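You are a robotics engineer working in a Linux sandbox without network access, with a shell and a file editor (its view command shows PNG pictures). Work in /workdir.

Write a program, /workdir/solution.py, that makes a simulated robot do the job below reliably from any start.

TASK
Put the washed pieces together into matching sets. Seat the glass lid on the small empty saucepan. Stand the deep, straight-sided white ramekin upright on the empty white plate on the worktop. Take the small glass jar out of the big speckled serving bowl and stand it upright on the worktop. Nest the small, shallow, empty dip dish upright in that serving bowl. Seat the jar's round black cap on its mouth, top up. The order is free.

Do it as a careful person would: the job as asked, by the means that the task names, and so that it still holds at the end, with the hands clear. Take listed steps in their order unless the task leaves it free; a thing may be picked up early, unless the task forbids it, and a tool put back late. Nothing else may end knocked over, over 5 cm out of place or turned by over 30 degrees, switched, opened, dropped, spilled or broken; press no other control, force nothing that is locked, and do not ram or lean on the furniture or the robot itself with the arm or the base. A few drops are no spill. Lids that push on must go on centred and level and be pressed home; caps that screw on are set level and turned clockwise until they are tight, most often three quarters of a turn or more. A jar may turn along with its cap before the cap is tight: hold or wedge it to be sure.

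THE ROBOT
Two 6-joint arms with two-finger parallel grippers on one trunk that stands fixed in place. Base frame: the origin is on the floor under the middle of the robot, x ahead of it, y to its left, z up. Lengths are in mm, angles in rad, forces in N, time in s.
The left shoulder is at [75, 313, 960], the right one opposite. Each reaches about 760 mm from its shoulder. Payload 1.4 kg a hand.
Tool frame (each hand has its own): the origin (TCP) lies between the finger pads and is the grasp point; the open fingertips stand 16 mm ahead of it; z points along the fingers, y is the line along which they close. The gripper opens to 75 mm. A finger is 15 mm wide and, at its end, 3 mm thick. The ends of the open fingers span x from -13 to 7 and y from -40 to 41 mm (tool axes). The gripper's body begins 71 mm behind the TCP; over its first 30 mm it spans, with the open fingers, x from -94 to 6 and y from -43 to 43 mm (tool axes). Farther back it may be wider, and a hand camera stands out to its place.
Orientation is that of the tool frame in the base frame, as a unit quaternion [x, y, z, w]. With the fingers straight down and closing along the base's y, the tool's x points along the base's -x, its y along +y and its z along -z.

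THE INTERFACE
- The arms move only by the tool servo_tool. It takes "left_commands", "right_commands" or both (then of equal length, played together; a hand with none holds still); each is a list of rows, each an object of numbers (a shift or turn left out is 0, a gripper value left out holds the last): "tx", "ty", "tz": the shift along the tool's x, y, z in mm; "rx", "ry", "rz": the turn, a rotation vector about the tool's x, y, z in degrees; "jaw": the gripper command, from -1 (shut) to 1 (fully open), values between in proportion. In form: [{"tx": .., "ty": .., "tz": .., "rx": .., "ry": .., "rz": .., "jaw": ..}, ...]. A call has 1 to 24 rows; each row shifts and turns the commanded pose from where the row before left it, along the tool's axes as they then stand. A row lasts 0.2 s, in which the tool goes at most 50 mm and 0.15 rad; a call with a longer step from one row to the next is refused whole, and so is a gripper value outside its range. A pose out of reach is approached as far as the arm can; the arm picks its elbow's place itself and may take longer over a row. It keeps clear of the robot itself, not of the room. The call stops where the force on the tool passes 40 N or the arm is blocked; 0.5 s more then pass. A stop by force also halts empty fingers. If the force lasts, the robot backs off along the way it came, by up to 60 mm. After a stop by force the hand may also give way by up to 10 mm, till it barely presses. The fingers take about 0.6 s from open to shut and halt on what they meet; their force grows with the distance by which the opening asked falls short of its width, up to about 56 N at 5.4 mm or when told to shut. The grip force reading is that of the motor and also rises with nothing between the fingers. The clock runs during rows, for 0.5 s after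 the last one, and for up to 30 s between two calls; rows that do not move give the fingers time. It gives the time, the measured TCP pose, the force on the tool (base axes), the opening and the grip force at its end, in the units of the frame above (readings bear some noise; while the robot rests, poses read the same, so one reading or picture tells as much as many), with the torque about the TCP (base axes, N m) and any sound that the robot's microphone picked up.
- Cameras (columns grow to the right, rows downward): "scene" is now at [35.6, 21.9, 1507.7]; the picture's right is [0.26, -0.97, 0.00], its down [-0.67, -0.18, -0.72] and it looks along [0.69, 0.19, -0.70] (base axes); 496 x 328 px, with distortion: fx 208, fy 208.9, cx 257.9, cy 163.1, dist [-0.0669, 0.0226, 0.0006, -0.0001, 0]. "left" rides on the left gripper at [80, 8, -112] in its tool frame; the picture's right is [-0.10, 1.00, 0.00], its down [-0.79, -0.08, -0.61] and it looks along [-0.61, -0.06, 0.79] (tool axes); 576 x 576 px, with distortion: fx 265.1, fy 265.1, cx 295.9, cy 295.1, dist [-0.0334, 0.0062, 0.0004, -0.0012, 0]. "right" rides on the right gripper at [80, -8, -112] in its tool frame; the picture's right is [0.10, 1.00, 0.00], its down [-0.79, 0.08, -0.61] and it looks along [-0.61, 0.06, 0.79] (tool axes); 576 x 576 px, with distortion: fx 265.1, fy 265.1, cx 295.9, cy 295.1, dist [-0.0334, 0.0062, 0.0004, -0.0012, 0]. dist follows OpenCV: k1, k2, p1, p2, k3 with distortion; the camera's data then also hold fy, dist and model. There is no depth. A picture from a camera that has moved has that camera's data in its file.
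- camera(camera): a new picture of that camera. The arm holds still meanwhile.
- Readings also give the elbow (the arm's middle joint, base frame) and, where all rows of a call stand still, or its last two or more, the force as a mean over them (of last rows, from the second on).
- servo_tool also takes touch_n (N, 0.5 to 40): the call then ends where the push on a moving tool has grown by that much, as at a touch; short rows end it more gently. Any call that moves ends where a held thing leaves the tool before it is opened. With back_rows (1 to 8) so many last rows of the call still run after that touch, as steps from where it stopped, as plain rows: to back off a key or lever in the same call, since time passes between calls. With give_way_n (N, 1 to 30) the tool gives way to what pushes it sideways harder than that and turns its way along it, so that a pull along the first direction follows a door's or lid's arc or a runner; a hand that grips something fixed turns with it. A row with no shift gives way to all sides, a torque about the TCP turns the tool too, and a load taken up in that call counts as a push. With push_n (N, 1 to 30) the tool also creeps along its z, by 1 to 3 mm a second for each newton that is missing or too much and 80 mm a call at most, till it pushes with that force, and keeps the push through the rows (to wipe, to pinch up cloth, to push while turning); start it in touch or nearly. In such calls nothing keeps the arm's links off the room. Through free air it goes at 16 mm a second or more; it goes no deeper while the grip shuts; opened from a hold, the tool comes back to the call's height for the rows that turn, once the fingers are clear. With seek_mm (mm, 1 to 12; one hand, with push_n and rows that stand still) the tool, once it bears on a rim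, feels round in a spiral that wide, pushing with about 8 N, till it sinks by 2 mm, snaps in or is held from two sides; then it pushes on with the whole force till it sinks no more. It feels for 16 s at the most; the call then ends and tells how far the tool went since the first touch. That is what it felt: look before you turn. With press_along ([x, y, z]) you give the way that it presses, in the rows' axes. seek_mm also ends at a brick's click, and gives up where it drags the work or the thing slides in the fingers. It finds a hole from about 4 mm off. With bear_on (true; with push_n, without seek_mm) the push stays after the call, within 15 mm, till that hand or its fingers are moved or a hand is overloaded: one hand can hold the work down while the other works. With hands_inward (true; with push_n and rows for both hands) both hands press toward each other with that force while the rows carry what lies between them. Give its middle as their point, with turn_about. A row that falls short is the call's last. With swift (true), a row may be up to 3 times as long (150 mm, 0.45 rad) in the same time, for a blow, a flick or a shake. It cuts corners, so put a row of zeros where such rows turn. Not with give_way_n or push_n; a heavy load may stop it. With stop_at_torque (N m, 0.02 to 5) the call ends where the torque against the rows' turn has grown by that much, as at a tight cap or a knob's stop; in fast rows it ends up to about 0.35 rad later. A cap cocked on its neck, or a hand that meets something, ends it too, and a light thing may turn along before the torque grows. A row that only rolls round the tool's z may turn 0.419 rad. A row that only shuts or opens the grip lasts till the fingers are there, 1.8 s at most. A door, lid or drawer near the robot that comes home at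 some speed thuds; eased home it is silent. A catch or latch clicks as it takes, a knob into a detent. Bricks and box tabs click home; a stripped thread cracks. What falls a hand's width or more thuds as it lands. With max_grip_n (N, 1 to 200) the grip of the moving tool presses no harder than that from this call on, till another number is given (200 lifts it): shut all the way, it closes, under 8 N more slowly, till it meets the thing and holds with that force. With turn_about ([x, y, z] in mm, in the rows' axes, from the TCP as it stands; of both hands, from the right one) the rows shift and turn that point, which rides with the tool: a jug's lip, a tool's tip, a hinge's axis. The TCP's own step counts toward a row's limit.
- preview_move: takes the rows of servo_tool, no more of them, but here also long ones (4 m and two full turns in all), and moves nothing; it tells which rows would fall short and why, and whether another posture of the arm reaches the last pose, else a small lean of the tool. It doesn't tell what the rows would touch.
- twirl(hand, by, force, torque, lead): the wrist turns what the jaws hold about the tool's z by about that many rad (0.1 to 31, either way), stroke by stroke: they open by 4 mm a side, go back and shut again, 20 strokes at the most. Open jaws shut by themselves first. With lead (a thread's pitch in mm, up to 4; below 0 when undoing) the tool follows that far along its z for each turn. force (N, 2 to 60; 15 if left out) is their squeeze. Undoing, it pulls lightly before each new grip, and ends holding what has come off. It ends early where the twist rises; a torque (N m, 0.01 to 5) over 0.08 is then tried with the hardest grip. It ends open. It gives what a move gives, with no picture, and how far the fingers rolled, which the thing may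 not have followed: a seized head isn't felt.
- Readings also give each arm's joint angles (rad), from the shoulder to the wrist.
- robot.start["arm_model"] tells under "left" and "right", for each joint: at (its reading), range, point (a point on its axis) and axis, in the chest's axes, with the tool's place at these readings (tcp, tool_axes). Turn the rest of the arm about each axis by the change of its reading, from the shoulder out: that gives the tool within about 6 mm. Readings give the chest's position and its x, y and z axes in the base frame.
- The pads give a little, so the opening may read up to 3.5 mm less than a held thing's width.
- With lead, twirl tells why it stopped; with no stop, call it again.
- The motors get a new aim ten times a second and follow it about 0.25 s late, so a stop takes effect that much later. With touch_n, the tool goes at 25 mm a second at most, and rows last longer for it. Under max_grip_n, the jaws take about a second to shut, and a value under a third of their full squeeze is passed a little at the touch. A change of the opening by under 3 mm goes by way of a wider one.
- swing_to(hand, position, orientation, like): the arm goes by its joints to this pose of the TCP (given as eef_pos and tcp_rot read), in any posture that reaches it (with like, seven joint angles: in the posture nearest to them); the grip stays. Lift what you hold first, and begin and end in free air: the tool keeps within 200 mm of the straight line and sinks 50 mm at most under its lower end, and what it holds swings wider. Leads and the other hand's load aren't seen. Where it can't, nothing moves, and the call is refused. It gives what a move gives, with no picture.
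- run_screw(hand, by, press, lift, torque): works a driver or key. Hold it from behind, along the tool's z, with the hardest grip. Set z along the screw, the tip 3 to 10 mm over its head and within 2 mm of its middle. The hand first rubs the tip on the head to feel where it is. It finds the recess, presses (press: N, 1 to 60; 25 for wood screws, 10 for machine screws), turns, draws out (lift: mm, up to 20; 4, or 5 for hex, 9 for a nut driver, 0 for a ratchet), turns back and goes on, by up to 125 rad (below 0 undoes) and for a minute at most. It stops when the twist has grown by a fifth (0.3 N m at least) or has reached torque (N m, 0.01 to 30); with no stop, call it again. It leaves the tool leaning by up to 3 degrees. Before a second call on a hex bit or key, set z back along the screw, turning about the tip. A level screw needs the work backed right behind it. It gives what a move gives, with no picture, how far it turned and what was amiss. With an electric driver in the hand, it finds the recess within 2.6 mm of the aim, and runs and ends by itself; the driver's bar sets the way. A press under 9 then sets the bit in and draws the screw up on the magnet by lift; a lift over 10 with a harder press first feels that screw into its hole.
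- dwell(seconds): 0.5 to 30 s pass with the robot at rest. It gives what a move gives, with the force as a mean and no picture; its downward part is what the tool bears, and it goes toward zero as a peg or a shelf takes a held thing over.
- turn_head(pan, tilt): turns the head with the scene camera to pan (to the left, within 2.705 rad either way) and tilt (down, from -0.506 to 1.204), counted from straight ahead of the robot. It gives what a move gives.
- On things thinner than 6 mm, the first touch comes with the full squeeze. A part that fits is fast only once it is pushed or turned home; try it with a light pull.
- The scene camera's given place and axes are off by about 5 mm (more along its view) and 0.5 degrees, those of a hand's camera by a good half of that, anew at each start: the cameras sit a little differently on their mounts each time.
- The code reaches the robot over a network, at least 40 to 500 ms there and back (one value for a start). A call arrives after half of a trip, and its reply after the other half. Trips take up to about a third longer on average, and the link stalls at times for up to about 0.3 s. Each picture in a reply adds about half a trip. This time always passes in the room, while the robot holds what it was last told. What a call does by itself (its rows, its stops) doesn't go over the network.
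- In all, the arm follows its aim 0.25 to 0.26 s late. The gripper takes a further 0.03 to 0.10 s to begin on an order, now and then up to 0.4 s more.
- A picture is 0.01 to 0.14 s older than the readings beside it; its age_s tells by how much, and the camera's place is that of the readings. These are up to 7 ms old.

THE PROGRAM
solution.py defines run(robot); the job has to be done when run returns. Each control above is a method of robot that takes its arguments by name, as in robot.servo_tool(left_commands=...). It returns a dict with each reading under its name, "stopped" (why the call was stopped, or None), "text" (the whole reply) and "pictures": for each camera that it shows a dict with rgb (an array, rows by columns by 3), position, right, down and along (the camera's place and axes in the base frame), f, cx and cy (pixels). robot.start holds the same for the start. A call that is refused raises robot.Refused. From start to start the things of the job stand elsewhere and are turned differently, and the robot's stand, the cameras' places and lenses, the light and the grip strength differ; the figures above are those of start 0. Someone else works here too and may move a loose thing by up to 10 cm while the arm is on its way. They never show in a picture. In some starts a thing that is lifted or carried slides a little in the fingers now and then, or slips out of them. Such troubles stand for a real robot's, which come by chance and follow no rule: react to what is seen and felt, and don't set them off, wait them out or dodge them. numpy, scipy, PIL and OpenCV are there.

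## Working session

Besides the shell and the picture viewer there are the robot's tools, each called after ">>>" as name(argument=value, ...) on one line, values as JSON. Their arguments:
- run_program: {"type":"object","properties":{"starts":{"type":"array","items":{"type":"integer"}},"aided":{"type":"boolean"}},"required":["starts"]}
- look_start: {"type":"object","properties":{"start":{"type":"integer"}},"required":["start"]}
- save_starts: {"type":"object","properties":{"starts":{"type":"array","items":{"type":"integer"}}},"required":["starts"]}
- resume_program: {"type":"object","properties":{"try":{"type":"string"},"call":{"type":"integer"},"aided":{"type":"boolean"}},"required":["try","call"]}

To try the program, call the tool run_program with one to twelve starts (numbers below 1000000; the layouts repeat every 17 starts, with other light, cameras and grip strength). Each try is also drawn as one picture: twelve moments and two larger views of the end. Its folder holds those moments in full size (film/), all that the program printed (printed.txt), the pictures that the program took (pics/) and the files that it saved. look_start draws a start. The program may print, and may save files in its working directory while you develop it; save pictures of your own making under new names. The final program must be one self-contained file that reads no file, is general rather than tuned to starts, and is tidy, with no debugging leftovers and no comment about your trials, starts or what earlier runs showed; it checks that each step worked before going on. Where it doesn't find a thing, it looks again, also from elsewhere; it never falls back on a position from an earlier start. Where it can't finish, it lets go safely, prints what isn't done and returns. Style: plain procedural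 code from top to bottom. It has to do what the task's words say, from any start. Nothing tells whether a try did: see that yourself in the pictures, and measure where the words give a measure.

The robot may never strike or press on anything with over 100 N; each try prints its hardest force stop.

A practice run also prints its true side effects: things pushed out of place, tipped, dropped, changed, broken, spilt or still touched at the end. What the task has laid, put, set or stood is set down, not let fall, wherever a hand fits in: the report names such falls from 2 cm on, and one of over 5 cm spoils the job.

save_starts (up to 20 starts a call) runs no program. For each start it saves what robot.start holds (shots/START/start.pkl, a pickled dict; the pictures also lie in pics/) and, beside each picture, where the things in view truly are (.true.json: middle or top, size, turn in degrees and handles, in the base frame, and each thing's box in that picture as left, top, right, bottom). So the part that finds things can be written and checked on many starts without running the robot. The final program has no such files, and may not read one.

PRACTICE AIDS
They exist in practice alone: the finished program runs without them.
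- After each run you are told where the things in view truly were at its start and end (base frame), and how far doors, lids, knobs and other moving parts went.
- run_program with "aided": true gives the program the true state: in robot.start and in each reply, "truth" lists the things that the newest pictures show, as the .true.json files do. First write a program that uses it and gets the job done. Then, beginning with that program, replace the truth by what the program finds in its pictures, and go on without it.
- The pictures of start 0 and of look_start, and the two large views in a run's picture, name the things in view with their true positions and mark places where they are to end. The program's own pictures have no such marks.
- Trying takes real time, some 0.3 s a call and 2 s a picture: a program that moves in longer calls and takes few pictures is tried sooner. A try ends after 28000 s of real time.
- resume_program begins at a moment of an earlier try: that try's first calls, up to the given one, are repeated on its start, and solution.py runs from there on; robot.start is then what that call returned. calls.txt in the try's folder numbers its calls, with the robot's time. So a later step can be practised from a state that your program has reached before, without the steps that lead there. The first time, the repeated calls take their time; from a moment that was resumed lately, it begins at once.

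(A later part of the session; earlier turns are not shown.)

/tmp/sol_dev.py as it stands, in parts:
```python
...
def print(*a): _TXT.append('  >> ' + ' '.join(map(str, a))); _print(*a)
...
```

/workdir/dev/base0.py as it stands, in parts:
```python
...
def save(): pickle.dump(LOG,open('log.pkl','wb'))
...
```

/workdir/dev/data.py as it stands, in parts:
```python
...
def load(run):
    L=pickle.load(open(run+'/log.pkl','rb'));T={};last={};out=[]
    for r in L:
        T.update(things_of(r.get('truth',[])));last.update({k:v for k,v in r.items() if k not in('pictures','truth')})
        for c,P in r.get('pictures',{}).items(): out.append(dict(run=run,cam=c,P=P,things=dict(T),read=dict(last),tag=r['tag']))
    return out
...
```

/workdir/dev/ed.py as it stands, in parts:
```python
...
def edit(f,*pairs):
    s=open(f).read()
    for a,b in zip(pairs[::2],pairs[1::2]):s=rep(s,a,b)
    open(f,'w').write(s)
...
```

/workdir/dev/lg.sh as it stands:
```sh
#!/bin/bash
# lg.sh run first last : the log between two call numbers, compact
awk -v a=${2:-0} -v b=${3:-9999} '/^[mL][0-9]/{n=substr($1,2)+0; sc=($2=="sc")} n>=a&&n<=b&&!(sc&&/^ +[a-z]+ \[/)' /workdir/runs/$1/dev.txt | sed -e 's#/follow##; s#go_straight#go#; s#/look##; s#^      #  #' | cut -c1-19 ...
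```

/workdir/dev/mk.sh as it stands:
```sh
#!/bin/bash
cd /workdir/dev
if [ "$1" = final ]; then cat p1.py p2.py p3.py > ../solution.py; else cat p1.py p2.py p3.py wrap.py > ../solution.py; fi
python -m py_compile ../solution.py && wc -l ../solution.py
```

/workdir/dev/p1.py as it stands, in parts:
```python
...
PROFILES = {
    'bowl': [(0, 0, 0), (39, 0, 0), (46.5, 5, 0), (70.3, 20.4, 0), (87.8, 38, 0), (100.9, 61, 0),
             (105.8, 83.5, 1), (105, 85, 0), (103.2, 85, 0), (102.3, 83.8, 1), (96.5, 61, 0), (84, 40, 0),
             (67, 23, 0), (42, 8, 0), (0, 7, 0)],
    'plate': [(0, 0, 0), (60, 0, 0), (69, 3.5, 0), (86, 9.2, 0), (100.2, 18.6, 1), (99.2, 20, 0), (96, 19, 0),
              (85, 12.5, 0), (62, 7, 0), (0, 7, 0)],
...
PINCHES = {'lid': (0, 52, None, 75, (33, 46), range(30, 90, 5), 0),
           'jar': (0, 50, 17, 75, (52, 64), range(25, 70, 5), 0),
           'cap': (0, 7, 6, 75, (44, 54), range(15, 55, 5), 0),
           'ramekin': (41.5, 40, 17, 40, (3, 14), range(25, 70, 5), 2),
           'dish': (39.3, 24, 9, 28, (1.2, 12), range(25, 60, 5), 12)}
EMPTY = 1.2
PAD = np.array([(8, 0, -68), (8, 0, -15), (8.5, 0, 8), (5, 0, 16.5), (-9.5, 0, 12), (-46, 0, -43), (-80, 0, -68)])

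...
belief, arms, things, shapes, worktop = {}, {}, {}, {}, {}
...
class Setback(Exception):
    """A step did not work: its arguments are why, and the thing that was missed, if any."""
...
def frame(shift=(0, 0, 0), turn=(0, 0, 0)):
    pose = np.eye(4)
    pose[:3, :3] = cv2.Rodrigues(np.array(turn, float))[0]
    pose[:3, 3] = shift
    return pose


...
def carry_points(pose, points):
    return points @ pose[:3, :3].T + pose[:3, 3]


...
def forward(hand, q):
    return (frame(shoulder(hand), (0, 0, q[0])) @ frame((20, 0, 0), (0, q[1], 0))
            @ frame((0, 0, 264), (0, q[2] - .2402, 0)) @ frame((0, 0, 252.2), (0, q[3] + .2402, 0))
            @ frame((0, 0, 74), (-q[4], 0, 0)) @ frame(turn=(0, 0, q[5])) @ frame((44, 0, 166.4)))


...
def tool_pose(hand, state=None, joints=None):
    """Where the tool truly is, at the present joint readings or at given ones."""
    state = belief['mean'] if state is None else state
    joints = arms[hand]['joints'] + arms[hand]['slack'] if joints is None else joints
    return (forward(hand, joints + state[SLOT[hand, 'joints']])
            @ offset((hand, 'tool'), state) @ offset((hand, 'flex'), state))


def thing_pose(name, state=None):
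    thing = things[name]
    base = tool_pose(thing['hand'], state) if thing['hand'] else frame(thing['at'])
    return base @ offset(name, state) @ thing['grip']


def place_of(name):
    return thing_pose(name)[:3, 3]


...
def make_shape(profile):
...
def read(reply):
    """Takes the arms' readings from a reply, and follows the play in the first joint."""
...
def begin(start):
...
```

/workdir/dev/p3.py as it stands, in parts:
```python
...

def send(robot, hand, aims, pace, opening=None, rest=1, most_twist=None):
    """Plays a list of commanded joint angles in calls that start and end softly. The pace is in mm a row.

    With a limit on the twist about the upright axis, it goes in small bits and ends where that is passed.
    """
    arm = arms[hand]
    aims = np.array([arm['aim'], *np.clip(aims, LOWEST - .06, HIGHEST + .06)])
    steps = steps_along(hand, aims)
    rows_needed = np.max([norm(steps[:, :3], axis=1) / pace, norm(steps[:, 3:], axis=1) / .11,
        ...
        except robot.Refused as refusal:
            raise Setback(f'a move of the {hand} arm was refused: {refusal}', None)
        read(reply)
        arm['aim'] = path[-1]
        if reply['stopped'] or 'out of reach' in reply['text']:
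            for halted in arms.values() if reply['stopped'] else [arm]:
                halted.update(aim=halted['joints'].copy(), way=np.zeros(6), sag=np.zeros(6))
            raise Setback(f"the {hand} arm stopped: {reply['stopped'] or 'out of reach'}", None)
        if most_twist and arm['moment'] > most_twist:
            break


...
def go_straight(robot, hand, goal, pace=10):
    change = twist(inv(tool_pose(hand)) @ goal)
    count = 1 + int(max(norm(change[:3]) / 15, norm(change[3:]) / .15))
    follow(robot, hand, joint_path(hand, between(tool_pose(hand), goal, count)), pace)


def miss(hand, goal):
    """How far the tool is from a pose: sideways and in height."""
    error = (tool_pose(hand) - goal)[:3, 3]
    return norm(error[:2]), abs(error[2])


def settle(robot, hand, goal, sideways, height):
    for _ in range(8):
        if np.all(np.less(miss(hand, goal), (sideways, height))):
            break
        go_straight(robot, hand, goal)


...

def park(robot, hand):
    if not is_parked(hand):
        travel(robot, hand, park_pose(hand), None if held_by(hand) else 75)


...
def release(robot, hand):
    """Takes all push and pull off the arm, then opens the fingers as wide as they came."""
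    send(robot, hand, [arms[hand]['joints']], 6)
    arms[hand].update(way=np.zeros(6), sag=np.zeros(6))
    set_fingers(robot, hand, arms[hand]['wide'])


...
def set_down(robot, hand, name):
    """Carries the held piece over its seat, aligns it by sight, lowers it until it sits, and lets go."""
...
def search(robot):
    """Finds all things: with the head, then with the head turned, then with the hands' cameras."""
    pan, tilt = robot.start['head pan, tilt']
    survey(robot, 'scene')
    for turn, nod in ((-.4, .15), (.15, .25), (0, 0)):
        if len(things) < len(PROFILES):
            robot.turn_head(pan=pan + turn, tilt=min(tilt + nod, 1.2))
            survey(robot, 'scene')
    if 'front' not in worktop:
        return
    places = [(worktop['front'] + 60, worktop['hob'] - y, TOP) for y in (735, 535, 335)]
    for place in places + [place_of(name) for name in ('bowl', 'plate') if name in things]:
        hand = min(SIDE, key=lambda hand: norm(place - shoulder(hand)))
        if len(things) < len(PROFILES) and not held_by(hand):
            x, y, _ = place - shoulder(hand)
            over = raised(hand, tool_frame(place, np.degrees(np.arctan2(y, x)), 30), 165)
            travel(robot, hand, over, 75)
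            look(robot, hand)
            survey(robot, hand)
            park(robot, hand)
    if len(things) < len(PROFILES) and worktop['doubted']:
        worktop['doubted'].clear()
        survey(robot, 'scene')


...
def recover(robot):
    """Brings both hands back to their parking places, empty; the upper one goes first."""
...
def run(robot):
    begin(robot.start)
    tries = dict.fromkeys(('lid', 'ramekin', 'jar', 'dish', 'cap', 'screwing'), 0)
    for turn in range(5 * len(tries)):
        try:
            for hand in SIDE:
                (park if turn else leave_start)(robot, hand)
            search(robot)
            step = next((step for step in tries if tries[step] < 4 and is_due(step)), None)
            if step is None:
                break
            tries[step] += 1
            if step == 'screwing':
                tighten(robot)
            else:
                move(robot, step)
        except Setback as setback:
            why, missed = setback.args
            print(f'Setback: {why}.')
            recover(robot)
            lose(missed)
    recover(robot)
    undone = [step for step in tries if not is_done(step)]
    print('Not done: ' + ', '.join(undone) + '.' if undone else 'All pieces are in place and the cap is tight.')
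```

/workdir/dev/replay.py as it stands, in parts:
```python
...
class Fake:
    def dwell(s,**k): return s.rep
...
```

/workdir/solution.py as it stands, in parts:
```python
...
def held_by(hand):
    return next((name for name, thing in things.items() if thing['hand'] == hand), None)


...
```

View /workdir/runs/030_start3009/film.png

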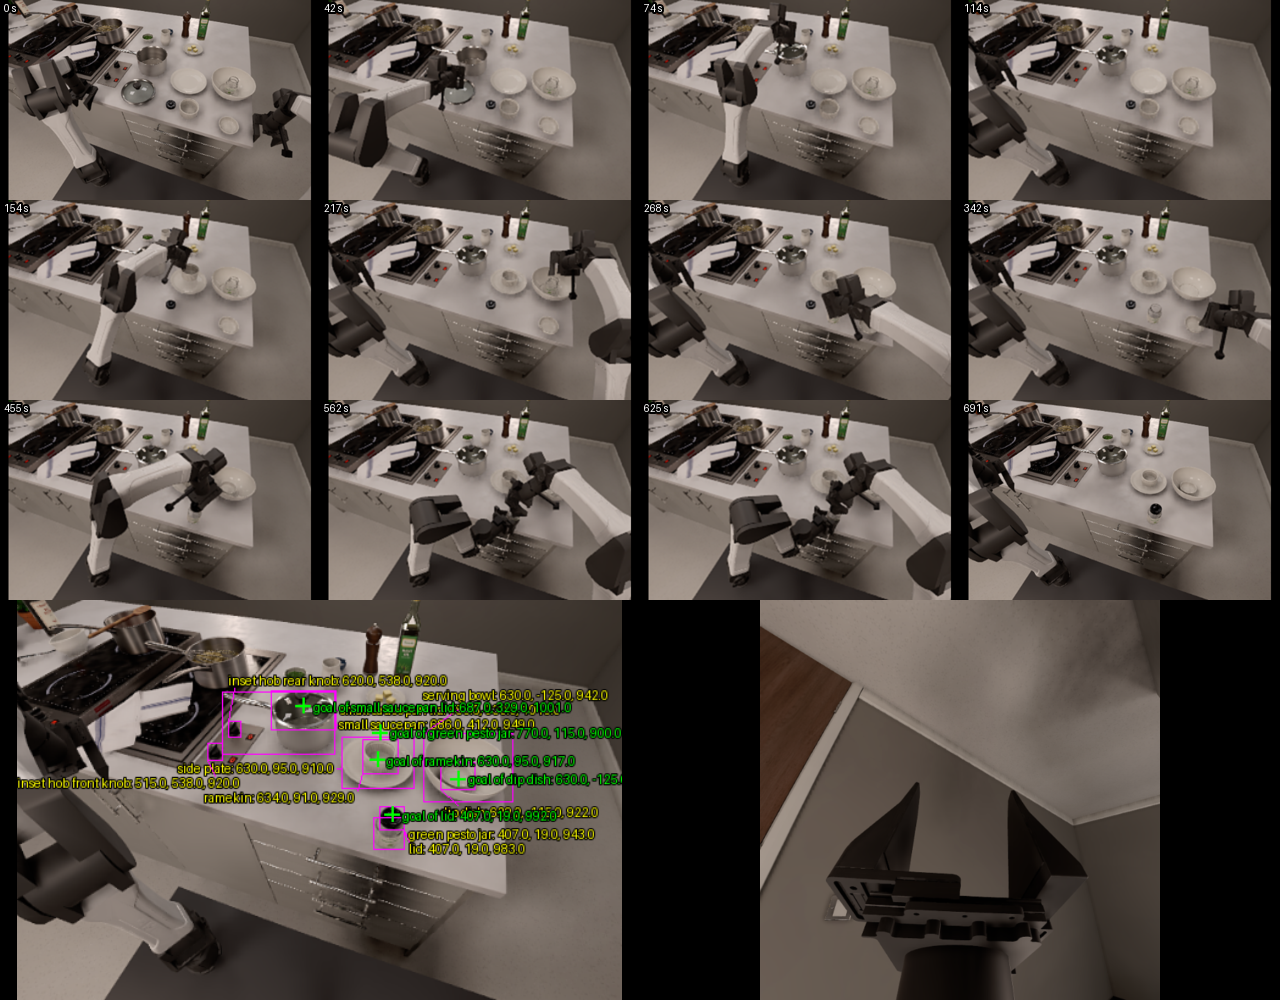

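```bash
cd /workdir/runs; python - <<'E'
from PIL import Image, ImageDraw
names=[('3009','153_scene'),('3009','168_right'),('3009','176_scene'),('3020','113_right'),('3020','131_scene'),('3020','175_scene'),('3020','192_scene'),('3012','004_scene'),('3012','027_scene')]
W=Image.new('RGB',(1500,1020))
for i,(r,n) in enumerate(names):
    im=Image.open(f'030_start{r}/pics/{n}.png').convert('RGB')
    if 'scene' not in n: im=im.crop((38,30,538,368))
    ImageDraw.Draw(im).text((5,5),r+' '+n,fill=(255,255,0))
    W.paste(im,(500*(i%3),340*(i//3)))
W.save('/tmp/a.png')
E
```

```text
(no output)
```

View /tmp/a.png

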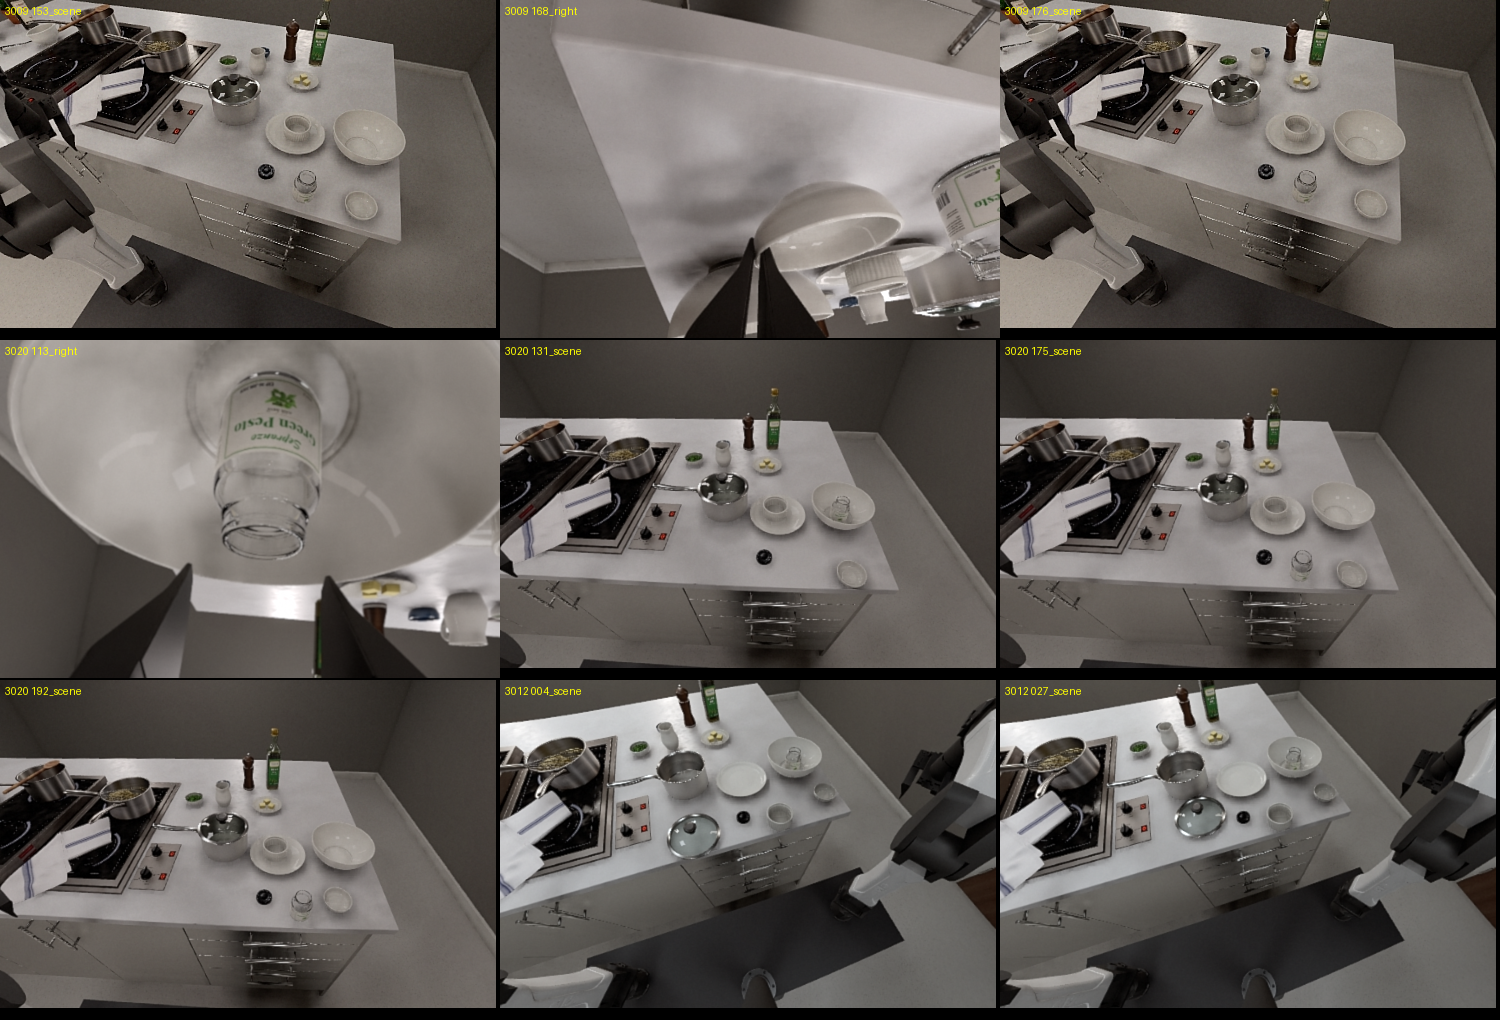

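```bash
cd /workdir/dev; cat wrap.py; cat ed.py; ls ../runs | tr '\n' ' ' | cut -c1-2500
```

```text
# ---- development wrapper
import copy as _copy, pickle as _pickle, traceback as _tb, sys as _sys
_run, _look, _fit, _take, _send = run, look, fit, take_view, send
_LOG, _TXT, _TRUE = [], [], {}
_NAMES = {'small saucepan lid': 'lid', 'small saucepan': 'pan', 'ramekin': 'ramekin', 'side plate': 'plate',
          'green pesto jar': 'jar', 'dip dish': 'dish', 'serving bowl': 'bowl', 'lid': 'cap'}
def _v(a, n=1): return '[' + ' '.join(f'{x:.{n}f}' for x in a) + ']'
def _where():
    f = _sys._getframe(2); out = []
    while f and f.f_code.co_name != 'run':
        if not f.f_code.co_name.startswith(('_', '<')): out.append(f.f_code.co_name)
        f = f.f_back
    return '/'.join(out[::-1])
class _Proxy:
    def __init__(s, r): s.r = r; s.start = r.start; s.n = 0; s.last = r.start
    def __getattr__(s, k):
        f = getattr(s.r, k)
        if not callable(f) or isinstance(f, type): return f
        def call(**kw):
            rep = f(**kw); s.n += 1
            if 'left_eef_pos' in rep: s.last = rep
            for t in rep.get('truth', []):
                if t['name'] in _NAMES:
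                    c = np.array(t['centre'], float); a = np.radians(t['yaw'])
                    if t['name'] == 'small saucepan': c[:2] -= 83 * np.array([np.cos(a), np.sin(a)])
                    _TRUE[_NAMES[t['name']]] = (c, t.get('tilt'), s.n, t['yaw'])
            extra = [l for l in rep['text'].split('\n') if any(w in l for w in ('sound', 'heard', 'reach', 'stopp', 'left the', 'slip', 'torque', 'ended'))]
            if extra or rep['stopped']: _TXT.append(f"  !! call {s.n} {rep['stopped']} {extra}")
            _LOG.append(dict(call=k, n=s.n, kw=kw, rep={a: b for a, b in rep.items() if a != 'pictures'}))
            return rep
        return call
def take_view(robot, camera):
    v = _take(robot, camera)
    _LOG[-1].update(picture=dict(v['picture'], rgb=cv2.imencode('.png', v['picture']['rgb'])[1]), camera=camera, where=_where())
    return v
_adopt, _scene = adopt, survey
def _entry(): return [l for l in _LOG if 'picture' in l][-1]
_WANTED = [()]
def fit(view, loose=None):
    e = _entry(); wanted = _WANTED[0]
    if 'state' not in e or 'survey' in e['where']: e.update(state=_copy.deepcopy((belief, arms, things, worktop)), wanted=wanted, true=dict(_TRUE), c0=camera_pose(view), fits=[])
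    r = _fit(view, loose); e['result'] = _copy.deepcopy(r); e['fits'].append(r['score']); e['view'] = view
    return r
def adopt(result):
    if _LOG and 'picture' in _LOG[-1] and 'fingers' not in result['support']: _LOG[-1]['result'] = _copy.deepcopy(result)
    _adopt(result)
def _report():
    e = _entry()
    if 'view' not in e: return
    view, r, wanted = e.pop('view'), e['result'], e['wanted']
    d = twist(inv(e['c0']) @ camera_pose(view, r['mean']))
    line = f"L{e['n']} {view['camera'][:2]} {e['where']} d{norm(d[:3]):.0f}/{np.degrees(norm(d[3:])):.1f} " + ' '.join(f"{k[:3]}{'*' * (k in wanted)} {a:.2f}/{b:.0f}" for k, (a, b) in r['support'].items() if k in wanted or not wanted or a < .45)
    if len(e['fits']) > 1: line += ' gain ' + _v(np.array(e['fits'][1:]) - e['fits'][0], 0) + (' MOVED' if r['score'] != e['fits'][0] else '')
    for k in (wanted or things):
        p = thing_pose(k, r['mean'])
        line += ('\n      ' if not wanted else ' | ') + f"{k} {_v(p[:3, 3])} t{np.degrees(np.arccos(min(p[2, 2], 1))):.1f}"
        if k in _TRUE: line += f" err{_v(carry_points(p, np.array([0, 0, shapes[k]['height'] / 2])) - _TRUE[k][0])} tt{_TRUE[k][1]}" + ('' if _TRUE[k][2] == e['n'] else ' old')
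    if 'tighten' in e['where'] and 'cap' in _TRUE: line += f" yaw {_TRUE['cap'][3]} {_TRUE['jar'][3]} z{_TRUE['cap'][0][2]}"
    _TXT.append(line)
def look(robot, hand, *wanted):
    _WANTED[0] = wanted
    try: return _look(robot, hand, *wanted)
    finally: _report(); _WANTED[0] = ()
def survey(robot, camera):
    try: return _scene(robot, camera)
    finally: _report()
_print = print
def print(*a): _TXT.append('  >> ' + ' '.join(map(str, a))); _print(*a)
def send(robot, hand, *a, **k):
    try: _send(robot, hand, *a, **k)
    finally:
        a = arms[hand]; t = tool_pose(hand); d = (t - tool_pose(hand, joints=a.get('due', a['joints']) + a['slack']))[:3, 3]; r = robot.last
        _TXT.append(f"m{robot.n} t{r['time']:.0f} {hand[0]} {_where()} {_v(t[:3, 3], 0)} short{_v(d)} F{_v(r[hand + '_wrist_force'], 0)} o{a['opening']:.1f}/{r[hand + '_grip_force']:.0f}" + (f" M{a['moment']:.2f}" if 'tighten' in _where() else ''))
def run(robot):
    try: _run(_Proxy(robot))
    except BaseException:
        _TXT.append(_tb.format_exc()); print(_tb.format_exc()[-600:])
    finally:
        for e in _LOG: e.pop('view', None)
        open('dev.txt', 'w').write('\n'.join(_TXT) + '\n'); _pickle.dump(_LOG, open('log.pkl', 'wb'))
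def rep(s,a,b):
    assert s.count(a)==1,(s.count(a),a)
    return s.replace(a,b)
def edit(f,*pairs):
    s=open(f).read()
    for a,b in zip(pairs[::2],pairs[1::2]):s=rep(s,a,b)
    open(f,'w').write(s)
def between(f,a,b):
    s=open(f).read();i=s.index(a);return s[i:s.index(b,i)]
002_start11 003_start0 004_start0 005_start15 005_start3 005_start8 006_start14 006_start6 007_start1 007_start15 008_start15 009_start1 009_start15 009_start3 010_start15 011_start0 011_start3 011_start5 011_start8 012_start3 013_start3 014_start3 015_start8 016_start0 016_start10 016_start6 017_start0 017_start10 017_start20 017_start31 020_start0 020_start10 020_start18 020_start19 020_start21 021_start10 022_start10 023_start24 023_start26 023_start27 023_start28 023_start29 023_start30 024_start27 025_start22 025_start23 025_start25 025_start32 025_start33 025_start34 025_start44 025_start61 029_start2011 029_start2021 029_start2033 029_start2045 029_start35 029_start36 029_start37 029_start38 029_start39 029_start40 030_start3009 030_start3010 030_start3011 030_start3012 030_start3013 030_start3014 030_start3015 030_start3016 030_start3017 030_start3018 030_start3019 030_start3020 
```

```bash
cd /workdir/dev; export OMP_NUM_THREADS=1; cat > t18.py <<'E'
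import pickle, numpy as np, sys, glob, re, collections, os
from scipy.spatial.transform import Rotation as R
out=collections.defaultdict(list)
runs=[r for p in sys.argv[1:] for r in sorted(glob.glob(f'../runs/{p}*')) if os.path.exists(r+'/log.pkl')]
for run in runs:
    L=pickle.load(open(run+'/log.pkl','rb'))
    W={int(l.split()[0][1:]):l.split()[3] for l in open(run+'/dev.txt') if l[:1]=='m' and l[1].isdigit()}
    pose={}
    def P(rep,h):
        T=np.eye(4);T[:3,:3]=R.from_quat(rep[h+'_tcp_rot']).as_matrix();T[:3,3]=rep[h+'_eef_pos'];return T
    prev=None
    for e in L:
        rep=e['rep']
        if e['call']=='servo_tool':
            h='left' if 'left_commands' in e['kw'] else 'right'
            if h not in pose:
                if prev is None:
                    # first call: undo from the reply
                    pose[h]=None
                else: pose[h]=P(prev,h)
            if pose[h] is None: pose[h]=P(rep,h); prev=rep; first=h; continue
            for r in e['kw'][h+'_commands']:
                T=np.eye(4);T[:3,:3]=R.from_rotvec(np.radians([r['rx'],r['ry'],r['rz']])).as_matrix();T[:3,3]=r['tx'],r['ty'],r['tz'];pose[h]=pose[h]@T
            if rep['stopped'] or 'out of reach' in rep['text']: pose[h]=P(rep,h)
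            d=(pose[h]-P(rep,h))[:3,3]
            w=W.get(e['n'],'?').replace('/follow','').replace('go_straight','go')
            out[w].append((np.linalg.norm(d),d.round(),run[8:],e['n'],rep[h+'_wrist_force']))
        if 'left_eef_pos' in rep: prev=rep
for w,v in sorted(out.items()):
    v.sort(key=lambda x:-x[0]); a=[x[0] for x in v]
    print(f'{w[-48:]:48s} n{len(v):4d} med{np.median(a):3.0f} p99 {np.percentile(a,99):3.0f} max{a[0]:4.0f}',v[0][1],v[0][2],v[0][3],v[0][4])
E
python t18.py 023 024 025 029 022
```

```text
?                                                n 913 med  7 p99  17 max  19 [-17.   3.  -9.] 023_start27 250 [4.9, 0.5, 4.3]
leave_start                                      n  24 med  3 p99   6 max   6 [ 0. -2.  6.] 029_start2045 2 [1.5, -0.1, -2.0]
move/find_grasp/inspect/travel                   n 246 med  4 p99  13 max  18 [ -7. -11. -12.] 029_start2021 4 [-0.7, -3.9, -7.8]
move/pick_up/go                                  n 125 med 12 p99  37 max  39 [ -0. -10.  37.] 025_start61 13 [-0.6, 0.3, -5.4]
move/pick_up/pinch/set_fingers                   n 125 med  7 p99  13 max  13 [-12.  -6.  -2.] 029_start35 56 [-2.1, 5.0, -0.8]
move/pick_up/release                             n   1 med  0 p99   0 max   0 [0. 0. 0.] 023_start30 18 [-0.3, -0.2, 0.9]
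move/pick_up/straddle/go                         n 255 med  7 p99  14 max  15 [ -9.  -4. -11.] 025_start32 49 [0.3, 1.0, 1.6]
move/pick_up/straddle/settle/go                  n 144 med  6 p99  13 max  13 [ 1.  2. 13.] 023_start27 97 [-3.2, -0.5, -2.4]
move/pick_up/straddle/travel                     n 130 med  7 p99  14 max  16 [ -5.  -8. -13.] 029_start37 49 [-5.5, 2.3, -1.4]
move/set_down/go                                 n 148 med 11 p99  51 max  54 [-5. -6. 54.] 023_start27 28 [7.6, -2.5, -2.5]
move/set_down/inspect/travel                     n 148 med  7 p99  14 max  16 [-10.  -8.   9.] 025_start23 77 [4.3, -3.5, 0.1]
move/set_down/let_go/release                     n 122 med  2 p99  12 max  12 [-6. -9.  6.] 029_start2045 76 [3.3, -2.5, 0.8]
move/set_down/let_go/release/set_fingers         n 122 med  2 p99  12 max  12 [-7. -9. -4.] 025_start44 36 [0.6, 0.4, 0.0]
move/set_down/let_go/rise                        n 122 med  6 p99  15 max  16 [ -2.  -5. -15.] 029_start2033 31 [-9.7, 3.6, -2.3]
move/set_down/lower/go                           n 128 med 12 p99  48 max  51 [-8. -7. 50.] 025_start44 29 [8.4, -3.5, -2.8]
move/set_down/lower/lean_down                    n 201 med  9 p99  27 max  31 [-11.   7. -28.] 029_start2021 197 [0.2, 0.1, 5.8]
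move/set_down/rise                               n   6 med 12 p99  17 max  17 [ -8.   5. -15.] 029_start2021 200 [-2.9, 2.9, -0.8]
move/set_down/settle/go                          n 120 med 12 p99  57 max  59 [-9. -7. 58.] 025_start44 25 [1.0, -0.3, -4.2]
move/set_down/travel                             n 477 med 11 p99  40 max  50 [-5. -2. 49.] 025_start61 73 [7.7, -4.3, -1.3]
park/travel                                      n 149 med  4 p99   8 max   9 [-4. -8. -1.] 029_start2045 84 [1.6, 1.6, 1.7]
recover/free_hand/release                        n  12 med  1 p99   7 max   8 [-4. -4. -5.] 025_start61 56 [-5.2, 2.1, -4.4]
recover/free_hand/release/set_fingers            n  12 med  1 p99   7 max   8 [-4. -4. -5.] 025_start61 57 [-4.1, 2.5, -3.7]
recover/free_hand/rise                           n  12 med  4 p99   8 max   8 [-2.  0.  7.] 025_start33 79 [-0.3, 0.1, -1.4]
recover/park/travel                              n  28 med  2 p99  10 max  11 [-7. -8.  1.] 025_start33 81 [1.2, 1.3, -1.2]
search/park/travel                               n   3 med  3 p99   5 max   5 [-3. -1.  4.] 025_start34 45 [2.3, -1.8, 4.2]
search/travel                                    n   3 med  2 p99   3 max   3 [2. 0. 2.] 025_start34 38 [3.4, 0.7, 4.4]
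tighten/go                                       n 216 med  4 p99  10 max  10 [-7. -1. -7.] 023_start27 259 [-4.0, -1.7, -2.5]
tighten/inspect/travel                           n  89 med  8 p99  27 max  31 [-28.   8. -12.] 029_start2021 238 [-10.3, 3.3, -9.7]
tighten/park/travel                              n  24 med  3 p99   8 max   8 [-7.  3.  4.] 023_start24 301 [2.1, -2.3, 1.9]
tighten/pinch/set_fingers                        n 144 med  5 p99  15 max  18 [-5. -9. 15.] 029_start39 213 [-1.0, -0.2, 0.2]
tighten/release                                  n 144 med  1 p99  12 max  12 [-7. -7.  7.] 029_start39 298 [-0.7, -1.1, 0.2]
tighten/release/set_fingers                      n 144 med  1 p99  13 max  14 [-11.   8.  -2.] 023_start27 258 [2.6, -3.5, -0.5]
tighten/rise                                     n  48 med  8 p99  18 max  19 [-17.  -8.  -2.] 025_start44 310 [4.2, 2.7, 0.9]
tighten/settle/go                                n  31 med  5 p99  16 max  16 [-14.   4.   7.] 023_start27 248 [2.7, -1.1, -1.9]
tighten/straddle/go                              n  96 med  7 p99  24 max  24 [-22.  -9.  -5.] 029_start2033 211 [-0.7, 0.2, -2.0]
tighten/straddle/settle/go                       n  64 med  7 p99  18 max  18 [-5. -9. 15.] 029_start39 212 [-0.5, 0.4, -2.9]
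tighten/straddle/travel                          n  66 med  8 p99  27 max  28 [-25. -11.  -9.] 025_start61 280 [-8.7, -2.7, -7.6]
tighten/turn_cap                                 n 120 med  8 p99  18 max  19 [-11.   6. -14.] 025_start32 279 [-2.1, -1.4, 0.3]
```

```bash
cd /workdir/dev; cp ../solution.py /workdir/dev/final_030.py; cp p1.py p1_030.py; cp p3.py p3_030.py; python - <<'E'
from ed import *
edit('p1.py', "EMPTY = 1.2\n", "# The opening under which the fingers are empty, and the height of the jar's neck.\nEMPTY, NECK = 1.2, 72\n")
edit('p3.py',
"def send(robot, hand, aims,",
'''def check_jar(hand):
    """A grip on the jar that has narrowed tells that it has slid down and hangs by its neck."""
    if held_by(hand) == 'jar' and arms[hand]['opening'] < PINCHES['jar'][4][0]:
        tips = carry_points(inv(thing_pose('jar')) @ tool_pose(hand), PAD)[:, 2].min()
        if tips < NECK - 15:
            things['jar']['grip'] = things['jar']['grip'] @ frame((0, 0, tips - NECK))
            raise Setback('the jar slid in the fingers', None)


def send(robot, hand, aims,''',
"        if most_twist and arm['moment'] > most_twist:",
"        check_jar(hand)\n        if most_twist and arm['moment'] > most_twist:",
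'''def settle(robot, hand, goal, sideways, height):
    for _ in range(8):
        if np.all(np.less(miss(hand, goal), (sideways, height))):
            break
        go_straight(robot, hand, goal)
''',
'''def relax(robot, hand):
    """Takes all push and pull off the arm."""
    send(robot, hand, [arms[hand]['joints']], 6)
    arms[hand].update(way=np.zeros(6), sag=np.zeros(6))


def settle(robot, hand, goal, sideways, height):
    """Corrects the soft arm until it is at a pose, unless something bears it on the way down."""
    for _ in range(8):
        if np.all(np.less(miss(hand, goal), (sideways, height))):
            break
        go_straight(robot, hand, goal)
        if (forward(hand, arms[hand]['joints']) - forward(hand, arms[hand]['aim']))[2, 3] > 35:
            relax(robot, hand)
            raise Setback(f'the {hand} hand is held up', None)
''',
'''    """Takes all push and pull off the arm, then opens the fingers as wide as they came."""
    send(robot, hand, [arms[hand]['joints']], 6)
    arms[hand].update(way=np.zeros(6), sag=np.zeros(6))
''',
'''    """Opens the fingers as wide as they came, with the arm relaxed."""
    relax(robot, hand)
''')
E
./mk.sh; grep -h "m[0-9]* t[0-9]* . move/\(set_down\|pick_up/go\)" ../runs/02[2-9]*/dev.txt | grep -o " o[0-9.]*/" | tr -d ' o/' | awk '{printf "%d\n",$1}' | sort -n | uniq -c | tr '\n' ';'
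```

```text
1541 ../solution.py
      4 0;      8 1;     21 2;    142 3;      7 5;    173 6;     76 7;     38 8;      7 9;     55 27;     17 28;     96 39;    223 40;    361 49;    109 57;     83 58;     27 59;    114 74;    158 75;
```

>>> run_program(starts=[3010,3020], aided=true)

```text
start 3010: the program ran to its end; ended at 639 s after 315 calls; force stops 0; side effects: none; picture: runs/031_start3010/film.png
truly, at the start (base frame, mm): small saucepan lid middle [470.0, 200.0, 929.0], turned -90.0 degrees; small saucepan middle [676.0, 282.0, 949.0], turned 91.0 degrees; ramekin middle [434.0, -140.0, 923.0], turned 43.0 degrees; side plate middle [630.0, -5.0, 910.0], turned -90.0 degrees; green pesto jar middle [630.0, -225.0, 950.0], turned -90.0 degrees; right worktop top [770.0, 15.0, 900.0], turned -90.0 degrees; dip dish middle [433.0, -298.0, 915.0], turned -85.0 degrees; serving bowl middle [630.0, -225.0, 942.0], turned -90.0 degrees; lid middle [450.0, 40.0, 906.0], turned -90.0 degrees; inset hob front knob middle [515.0, 438.0, 920.0], turned to 0.0 degrees (shut 0.0, open 240.0); inset hob rear knob middle [620.0, 438.0, 920.0], turned to 0.0 degrees (shut 0.0, open 240.0); top utensil chest drawer middle [592.0, 0.0, 779.0], slid to 0.0 (shut 0.0, open 475.0)
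truly, at the end (base frame, mm): small saucepan lid middle [678.0, 199.0, 1015.0], turned -88.0 degrees; small saucepan middle [676.0, 282.0, 949.0], turned 91.0 degrees; ramekin middle [636.0, -3.0, 929.0], turned 54.0 degrees; side plate middle [630.0, -5.0, 910.0], turned -90.0 degrees; green pesto jar middle [417.0, -106.0, 943.0], turned -71.0 degrees; right worktop top [770.0, 15.0, 900.0], turned -90.0 degrees; dip dish middle [626.0, -227.0, 922.0], turned -47.0 degrees; serving bowl middle [630.0, -225.0, 942.0], turned -90.0 degrees; lid middle [417.0, -106.0, 983.0], turned -15.0 degrees; inset hob front knob middle [515.0, 438.0, 920.0], turned to 0.0 degrees (shut 0.0, open 240.0); inset hob rear knob middle [620.0, 438.0, 920.0], turned to 0.0 degrees (shut 0.0, open 240.0)
truly, parts that move: inset hob front knob turns from 0 (shut) to 240 (open) degrees: 0 at the start, 0 to 0 on the way, 0 at the end; inset hob rear knob turns from 0 (shut) to 240 (open) degrees: 0 at the start, 0 to 0 on the way, 0 at the end; top utensil chest drawer slides from 0 (shut) to 475 (open) mm: 0 at the start, 0 to 0 on the way, 0 at the end; second utensil chest drawer slides from 0 (shut) to 475 (open) mm: 0 at the start, 0 to 0 on the way, 0 at the end; hob isolator switch turns from 0 (shut) to 90 (open) degrees: 90 at the start, 90 to 90 on the way, 90 at the end
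All pieces are in place and the cap is tight.

start 3020: the program ran to its end; ended at 708 s after 310 calls; force stops 0; side effects: none; picture: runs/031_start3020/film.png
truly, at the start (base frame, mm): small saucepan lid middle [443.0, 160.0, 929.0], turned 96.0 degrees; small saucepan middle [675.0, 225.0, 949.0], turned 90.0 degrees; ramekin middle [411.0, -100.0, 923.0], turned -87.0 degrees; side plate middle [630.0, -55.0, 910.0], turned -90.0 degrees; green pesto jar middle [630.0, -275.0, 950.0], turned -90.0 degrees; right worktop top [770.0, -35.0, 900.0], turned -90.0 degrees; dip dish middle [390.0, -261.0, 915.0], turned 6.0 degrees; serving bowl middle [630.0, -275.0, 942.0], turned -90.0 degrees; lid middle [450.0, -10.0, 906.0], turned -90.0 degrees; inset hob front knob middle [515.0, 388.0, 920.0], turned to 0.0 degrees (shut 0.0, open 240.0); inset hob rear knob middle [620.0, 388.0, 920.0], turned to 0.0 degrees (shut 0.0, open 240.0); hob isolator switch middle [600.0, -431.0, 720.0], turned to 90.0 degrees (shut 0.0, open 90.0); right pan cupboard door middle [394.0, 488.0, 510.0], turned to 0.0 degrees (shut 0.0, open 108.0)
truly, at the end (base frame, mm): small saucepan lid middle [674.0, 141.0, 1016.0], turned 86.0 degrees; small saucepan middle [675.0, 225.0, 949.0], turned 90.0 degrees; ramekin middle [622.0, -55.0, 929.0], turned -119.0 degrees; side plate middle [630.0, -55.0, 910.0], turned -90.0 degrees; green pesto jar middle [397.0, -117.0, 943.0], turned -66.0 degrees; right worktop top [770.0, -35.0, 900.0], turned -90.0 degrees; dip dish middle [630.0, -270.0, 922.0], turned -29.0 degrees; serving bowl middle [630.0, -275.0, 942.0], turned -90.0 degrees; lid middle [397.0, -117.0, 983.0], turned 4.0 degrees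; inset hob front knob middle [515.0, 388.0, 920.0], turned to 0.0 degrees (shut 0.0, open 240.0); striped tea towel middle [592.0, 749.0, 915.0], its own corners [[794.0, 710.0, 913.0], [824.0, 685.0, 913.0], [518.0, 660.0, 913.0], [472.0, 646.0, 915.0]], 38% lying open
truly, parts that move: inset hob front knob turns from 0 (shut) to 240 (open) degrees: 0 at the start, 0 to 0 on the way, 0 at the end; inset hob rear knob turns from 0 (shut) to 240 (open) degrees: 0 at the start, 0 to 0 on the way, 0 at the end; hob isolator switch turns from 0 (shut) to 90 (open) degrees: 90 at the start, 90 to 90 on the way, 90 at the end; right pan cupboard door turns from 0 (shut) to 108 (open) degrees: 0 at the start, 0 to 0 on the way, 0 at the end; top utensil chest drawer slides from 0 (shut) to 475 (open) mm: 0 at the start, 0 to 0 on the way, 0 at the end; second utensil chest drawer slides from 0 (shut) to 475 (open) mm: 0 at the start, 0 to 0 on the way, 0 at the end
All pieces are in place and the cap is tight.
```

```bash
cd /workdir/dev; export OMP_NUM_THREADS=1; ./lg.sh 031_start3010 | grep -n "jar\*" | cut -c1-170 | head -12; ./lg.sh 031_start3010 | grep -A4 "pick_up/look.*jar\*" | cut -c1-150
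python - <<'E'
import pickle, base64, zlib
L=pickle.load(open('../runs/031_start3010/log.pkl','rb'))
e=[x for x in L if x.get('wanted')==('jar',) and 'pick_up/look' in x['where'] and 'straddle' not in x['where']][0]
belief,arms,things,worktop=e['state']
belief['mean'],belief['cov']=e['result']['mean'],e['result']['cov']
blob=base64.b64encode(zlib.compress(pickle.dumps((belief,arms,things,worktop)))).decode()
src=''.join(open(f).read() for f in ('p1.py','p2.py','p3.py'))
src=src.replace("    begin(robot.start)\n    tries =","    _resume(robot)\n    tries =").replace("(park if turn else leave_start)(robot, hand)","park(robot, hand)").replace("robot.start['head pan, tilt']","robot.start.get('head pan, tilt', (0, .9))")
src+=f'''

def _resume(robot):
    import base64, zlib, pickle
    for table, saved in zip((belief, arms, things, worktop), pickle.loads(zlib.decompress(base64.b64decode({blob!r})))):
        table.clear(); table.update(saved)
    shapes.update({{name: make_shape(profile) for name, profile in PROFILES.items()}})
    lead = {{h: a['aim'] - a['joints'] for h, a in arms.items()}}
    read(robot.dwell(seconds=.5))
    for h, a in arms.items(): a['aim'] = a['joints'] + lead[h]
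    print('opening', arms['right']['opening'], tool_pose('right')[:3, 3].round())
    try:
        check_jar('right')
        set_down(robot, 'right', 'jar')
    except Setback as s:
        print('Setback', s.args, place_of('jar').round())
        recover(robot)
'''
open('../solution.py','w').write(src+open('wrap.py').read())
E
```

```text
76:L97 ri move/find_grasp/inspect/look d3/0.3 pan 0.43/19 jar* 0.66/134 gain [-0] | jar [629.7 -224.3 906.8] t0.0 err[-0.3 0.7 -0.2] tt0
79:L101 ri move/pick_up/straddle/look d1/0.2 jar* 0.62/163 gain [1] | jar [629.3 -224.3 906.8] t0.0 err[-0.7 0.7 -0.2] tt0
82:L105 ri move/pick_up/straddle/look d3/0.1 lid 0.44/4 jar* 0.63/76 gain [5] | jar [629.5 -224.3 906.8] t0.0 err[-0.5 0.7 -0.2] tt0
85:L109 ri move/pick_up/look d1/0.1 jar* 0.71/140 gain [3] | jar [627.2 -224.0 941.7] t1.1 err[-0.4 1.5 -0.3] tt0
89:L114 ri move/set_down/look d3/0.1 jar* 0.66/144 gain [6] | jar [411.4 -106.6 942.7] t0.3 err[-0.8 1.3 -0.3] tt1
92:L118 ri move/set_down/look d1/0.2 lid 0.40/8 jar* 0.72/144 gain [1] | jar [414.9 -104.8 919.0] t0.2 err[-2.0 0.3 0.0] tt1
95:L122 ri move/set_down/look d0/0.1 pan 0.43/7 jar* 0.69/145 gain [1] | jar [414.6 -104.5 900.8] t0.4 err[-2.7 0.5 0.8] tt1
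100:L128 ri move/set_down/inspect/look d3/0.3 jar* 0.69/142 gain [0] | jar [415.0 -104.5 899.8] t0.5 err[-2.1 0.1 -0.2] tt0
146:L189 ri move/set_down/look d2/0.4 cap* 0.82/28 jar* 0.67/98 gain [0 0] | cap [379.5 -124.1 1022.1] t0.2 err[-0.5 0.9 -2.7] tt0 | jar [415.1 -104.7 899.6] t0.6 err[-2.
148:L192 ri move/set_down/look d1/0.2 cap* 0.81/28 jar* 0.68/138 gain [-0 1] | cap [413.0 -106.5 1022.7] t0.1 err[-0.0 0.5 -2.1] tt0 | jar [415.8 -104.9 899.5] t0.6 err[-
151:L196 ri move/set_down/look d1/0.2 cap* 0.76/28 lid 0.39/9 jar* 0.67/140 gain [0 -0] | cap [415.8 -105.0 991.8] t0.3 err[-0.1 1.0 -2.0] tt0 | jar [415.6 -105.1 899.5] 
167:L217 le tighten/straddle/look d3/0.6 jar* 0.70/143 gain [-1] | jar [414.2 -104.6 899.5] t0.5 err[-1.9 1.1 -0.5] tt0 yaw -102.0 -69.0 z986.0
L109 ri move/pick_up/look d1/0.1 jar* 0.71/140 gain [3] | jar [627.2 -224.0 941.7] t1.1 err[-0.4 1.5 -0.3] tt0
m110 t247 r move/set_down/travel [619 -225 1050] short[0.0 0.0 0.0] F[-3 -1 -2] o58.3/59
m111 t251 r move/set_down/travel [413 -108 1031] short[0.0 0.0 0.0] F[4 2 2] o58.3/59
m112 t253 r move/set_down/travel [410 -104 995] short[0.0 0.0 0.0] F[0 -0 1] o58.3/59
L114 ri move/set_down/look d3/0.1 jar* 0.66/144 gain [6] | jar [411.4 -106.6 942.7] t0.3 err[-0.8 1.3 -0.3] tt1
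```

>>> resume_program(try="030_start3010", call=125, aided=true)

```text
start 3010: the program ran to its end; ended at 728 s after 217 calls; force stops 0; side effects: none; picture: runs/032_start3010/film.png
truly, at the start (base frame, mm): small saucepan lid middle [470.0, 200.0, 929.0], turned -90.0 degrees; small saucepan middle [676.0, 282.0, 949.0], turned 91.0 degrees; ramekin middle [434.0, -140.0, 923.0], turned 43.0 degrees; side plate middle [630.0, -5.0, 910.0], turned -90.0 degrees; green pesto jar middle [630.0, -225.0, 950.0], turned -90.0 degrees; right worktop top [770.0, 15.0, 900.0], turned -90.0 degrees; dip dish middle [433.0, -298.0, 915.0], turned -85.0 degrees; serving bowl middle [630.0, -225.0, 942.0], turned -90.0 degrees; lid middle [450.0, 40.0, 906.0], turned -90.0 degrees; inset hob front knob middle [515.0, 438.0, 920.0], turned to 0.0 degrees (shut 0.0, open 240.0); inset hob rear knob middle [620.0, 438.0, 920.0], turned to 0.0 degrees (shut 0.0, open 240.0); top utensil chest drawer middle [592.0, 0.0, 779.0], slid to 0.0 (shut 0.0, open 475.0)
truly, at the end (base frame, mm): small saucepan lid middle [677.0, 201.0, 1016.0], turned -87.0 degrees; small saucepan middle [676.0, 282.0, 949.0], turned 91.0 degrees; ramekin middle [632.0, -6.0, 929.0], turned 51.0 degrees; side plate middle [630.0, -5.0, 910.0], turned -90.0 degrees; green pesto jar middle [408.0, -110.0, 943.0], turned -76.0 degrees; right worktop top [770.0, 15.0, 900.0], turned -90.0 degrees; dip dish middle [638.0, -223.0, 922.0], turned -49.0 degrees; serving bowl middle [630.0, -225.0, 942.0], turned -90.0 degrees; lid middle [408.0, -110.0, 983.0], turned -13.0 degrees; inset hob front knob middle [515.0, 438.0, 920.0], turned to 0.0 degrees (shut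 0.0, open 240.0); inset hob rear knob middle [620.0, 438.0, 920.0], turned to 0.0 degrees (shut 0.0, open 240.0)
truly, parts that move: inset hob front knob turns from 0 (shut) to 240 (open) degrees: 0 at the start, 0 to 0 on the way, 0 at the end; inset hob rear knob turns from 0 (shut) to 240 (open) degrees: 0 at the start, 0 to 0 on the way, 0 at the end; top utensil chest drawer slides from 0 (shut) to 475 (open) mm: 0 at the start, 0 to 0 on the way, 0 at the end; second utensil chest drawer slides from 0 (shut) to 475 (open) mm: 0 at the start, 0 to 0 on the way, 0 at the end; hob isolator switch turns from 0 (shut) to 90 (open) degrees: 90 at the start, 90 to 90 on the way, 90 at the end
opening 42.8 [ 415. -107. 1043.]
Setback ('the jar slid in the fingers', None) [ 417. -106.  955.]
All pieces are in place and the cap is tight.
```

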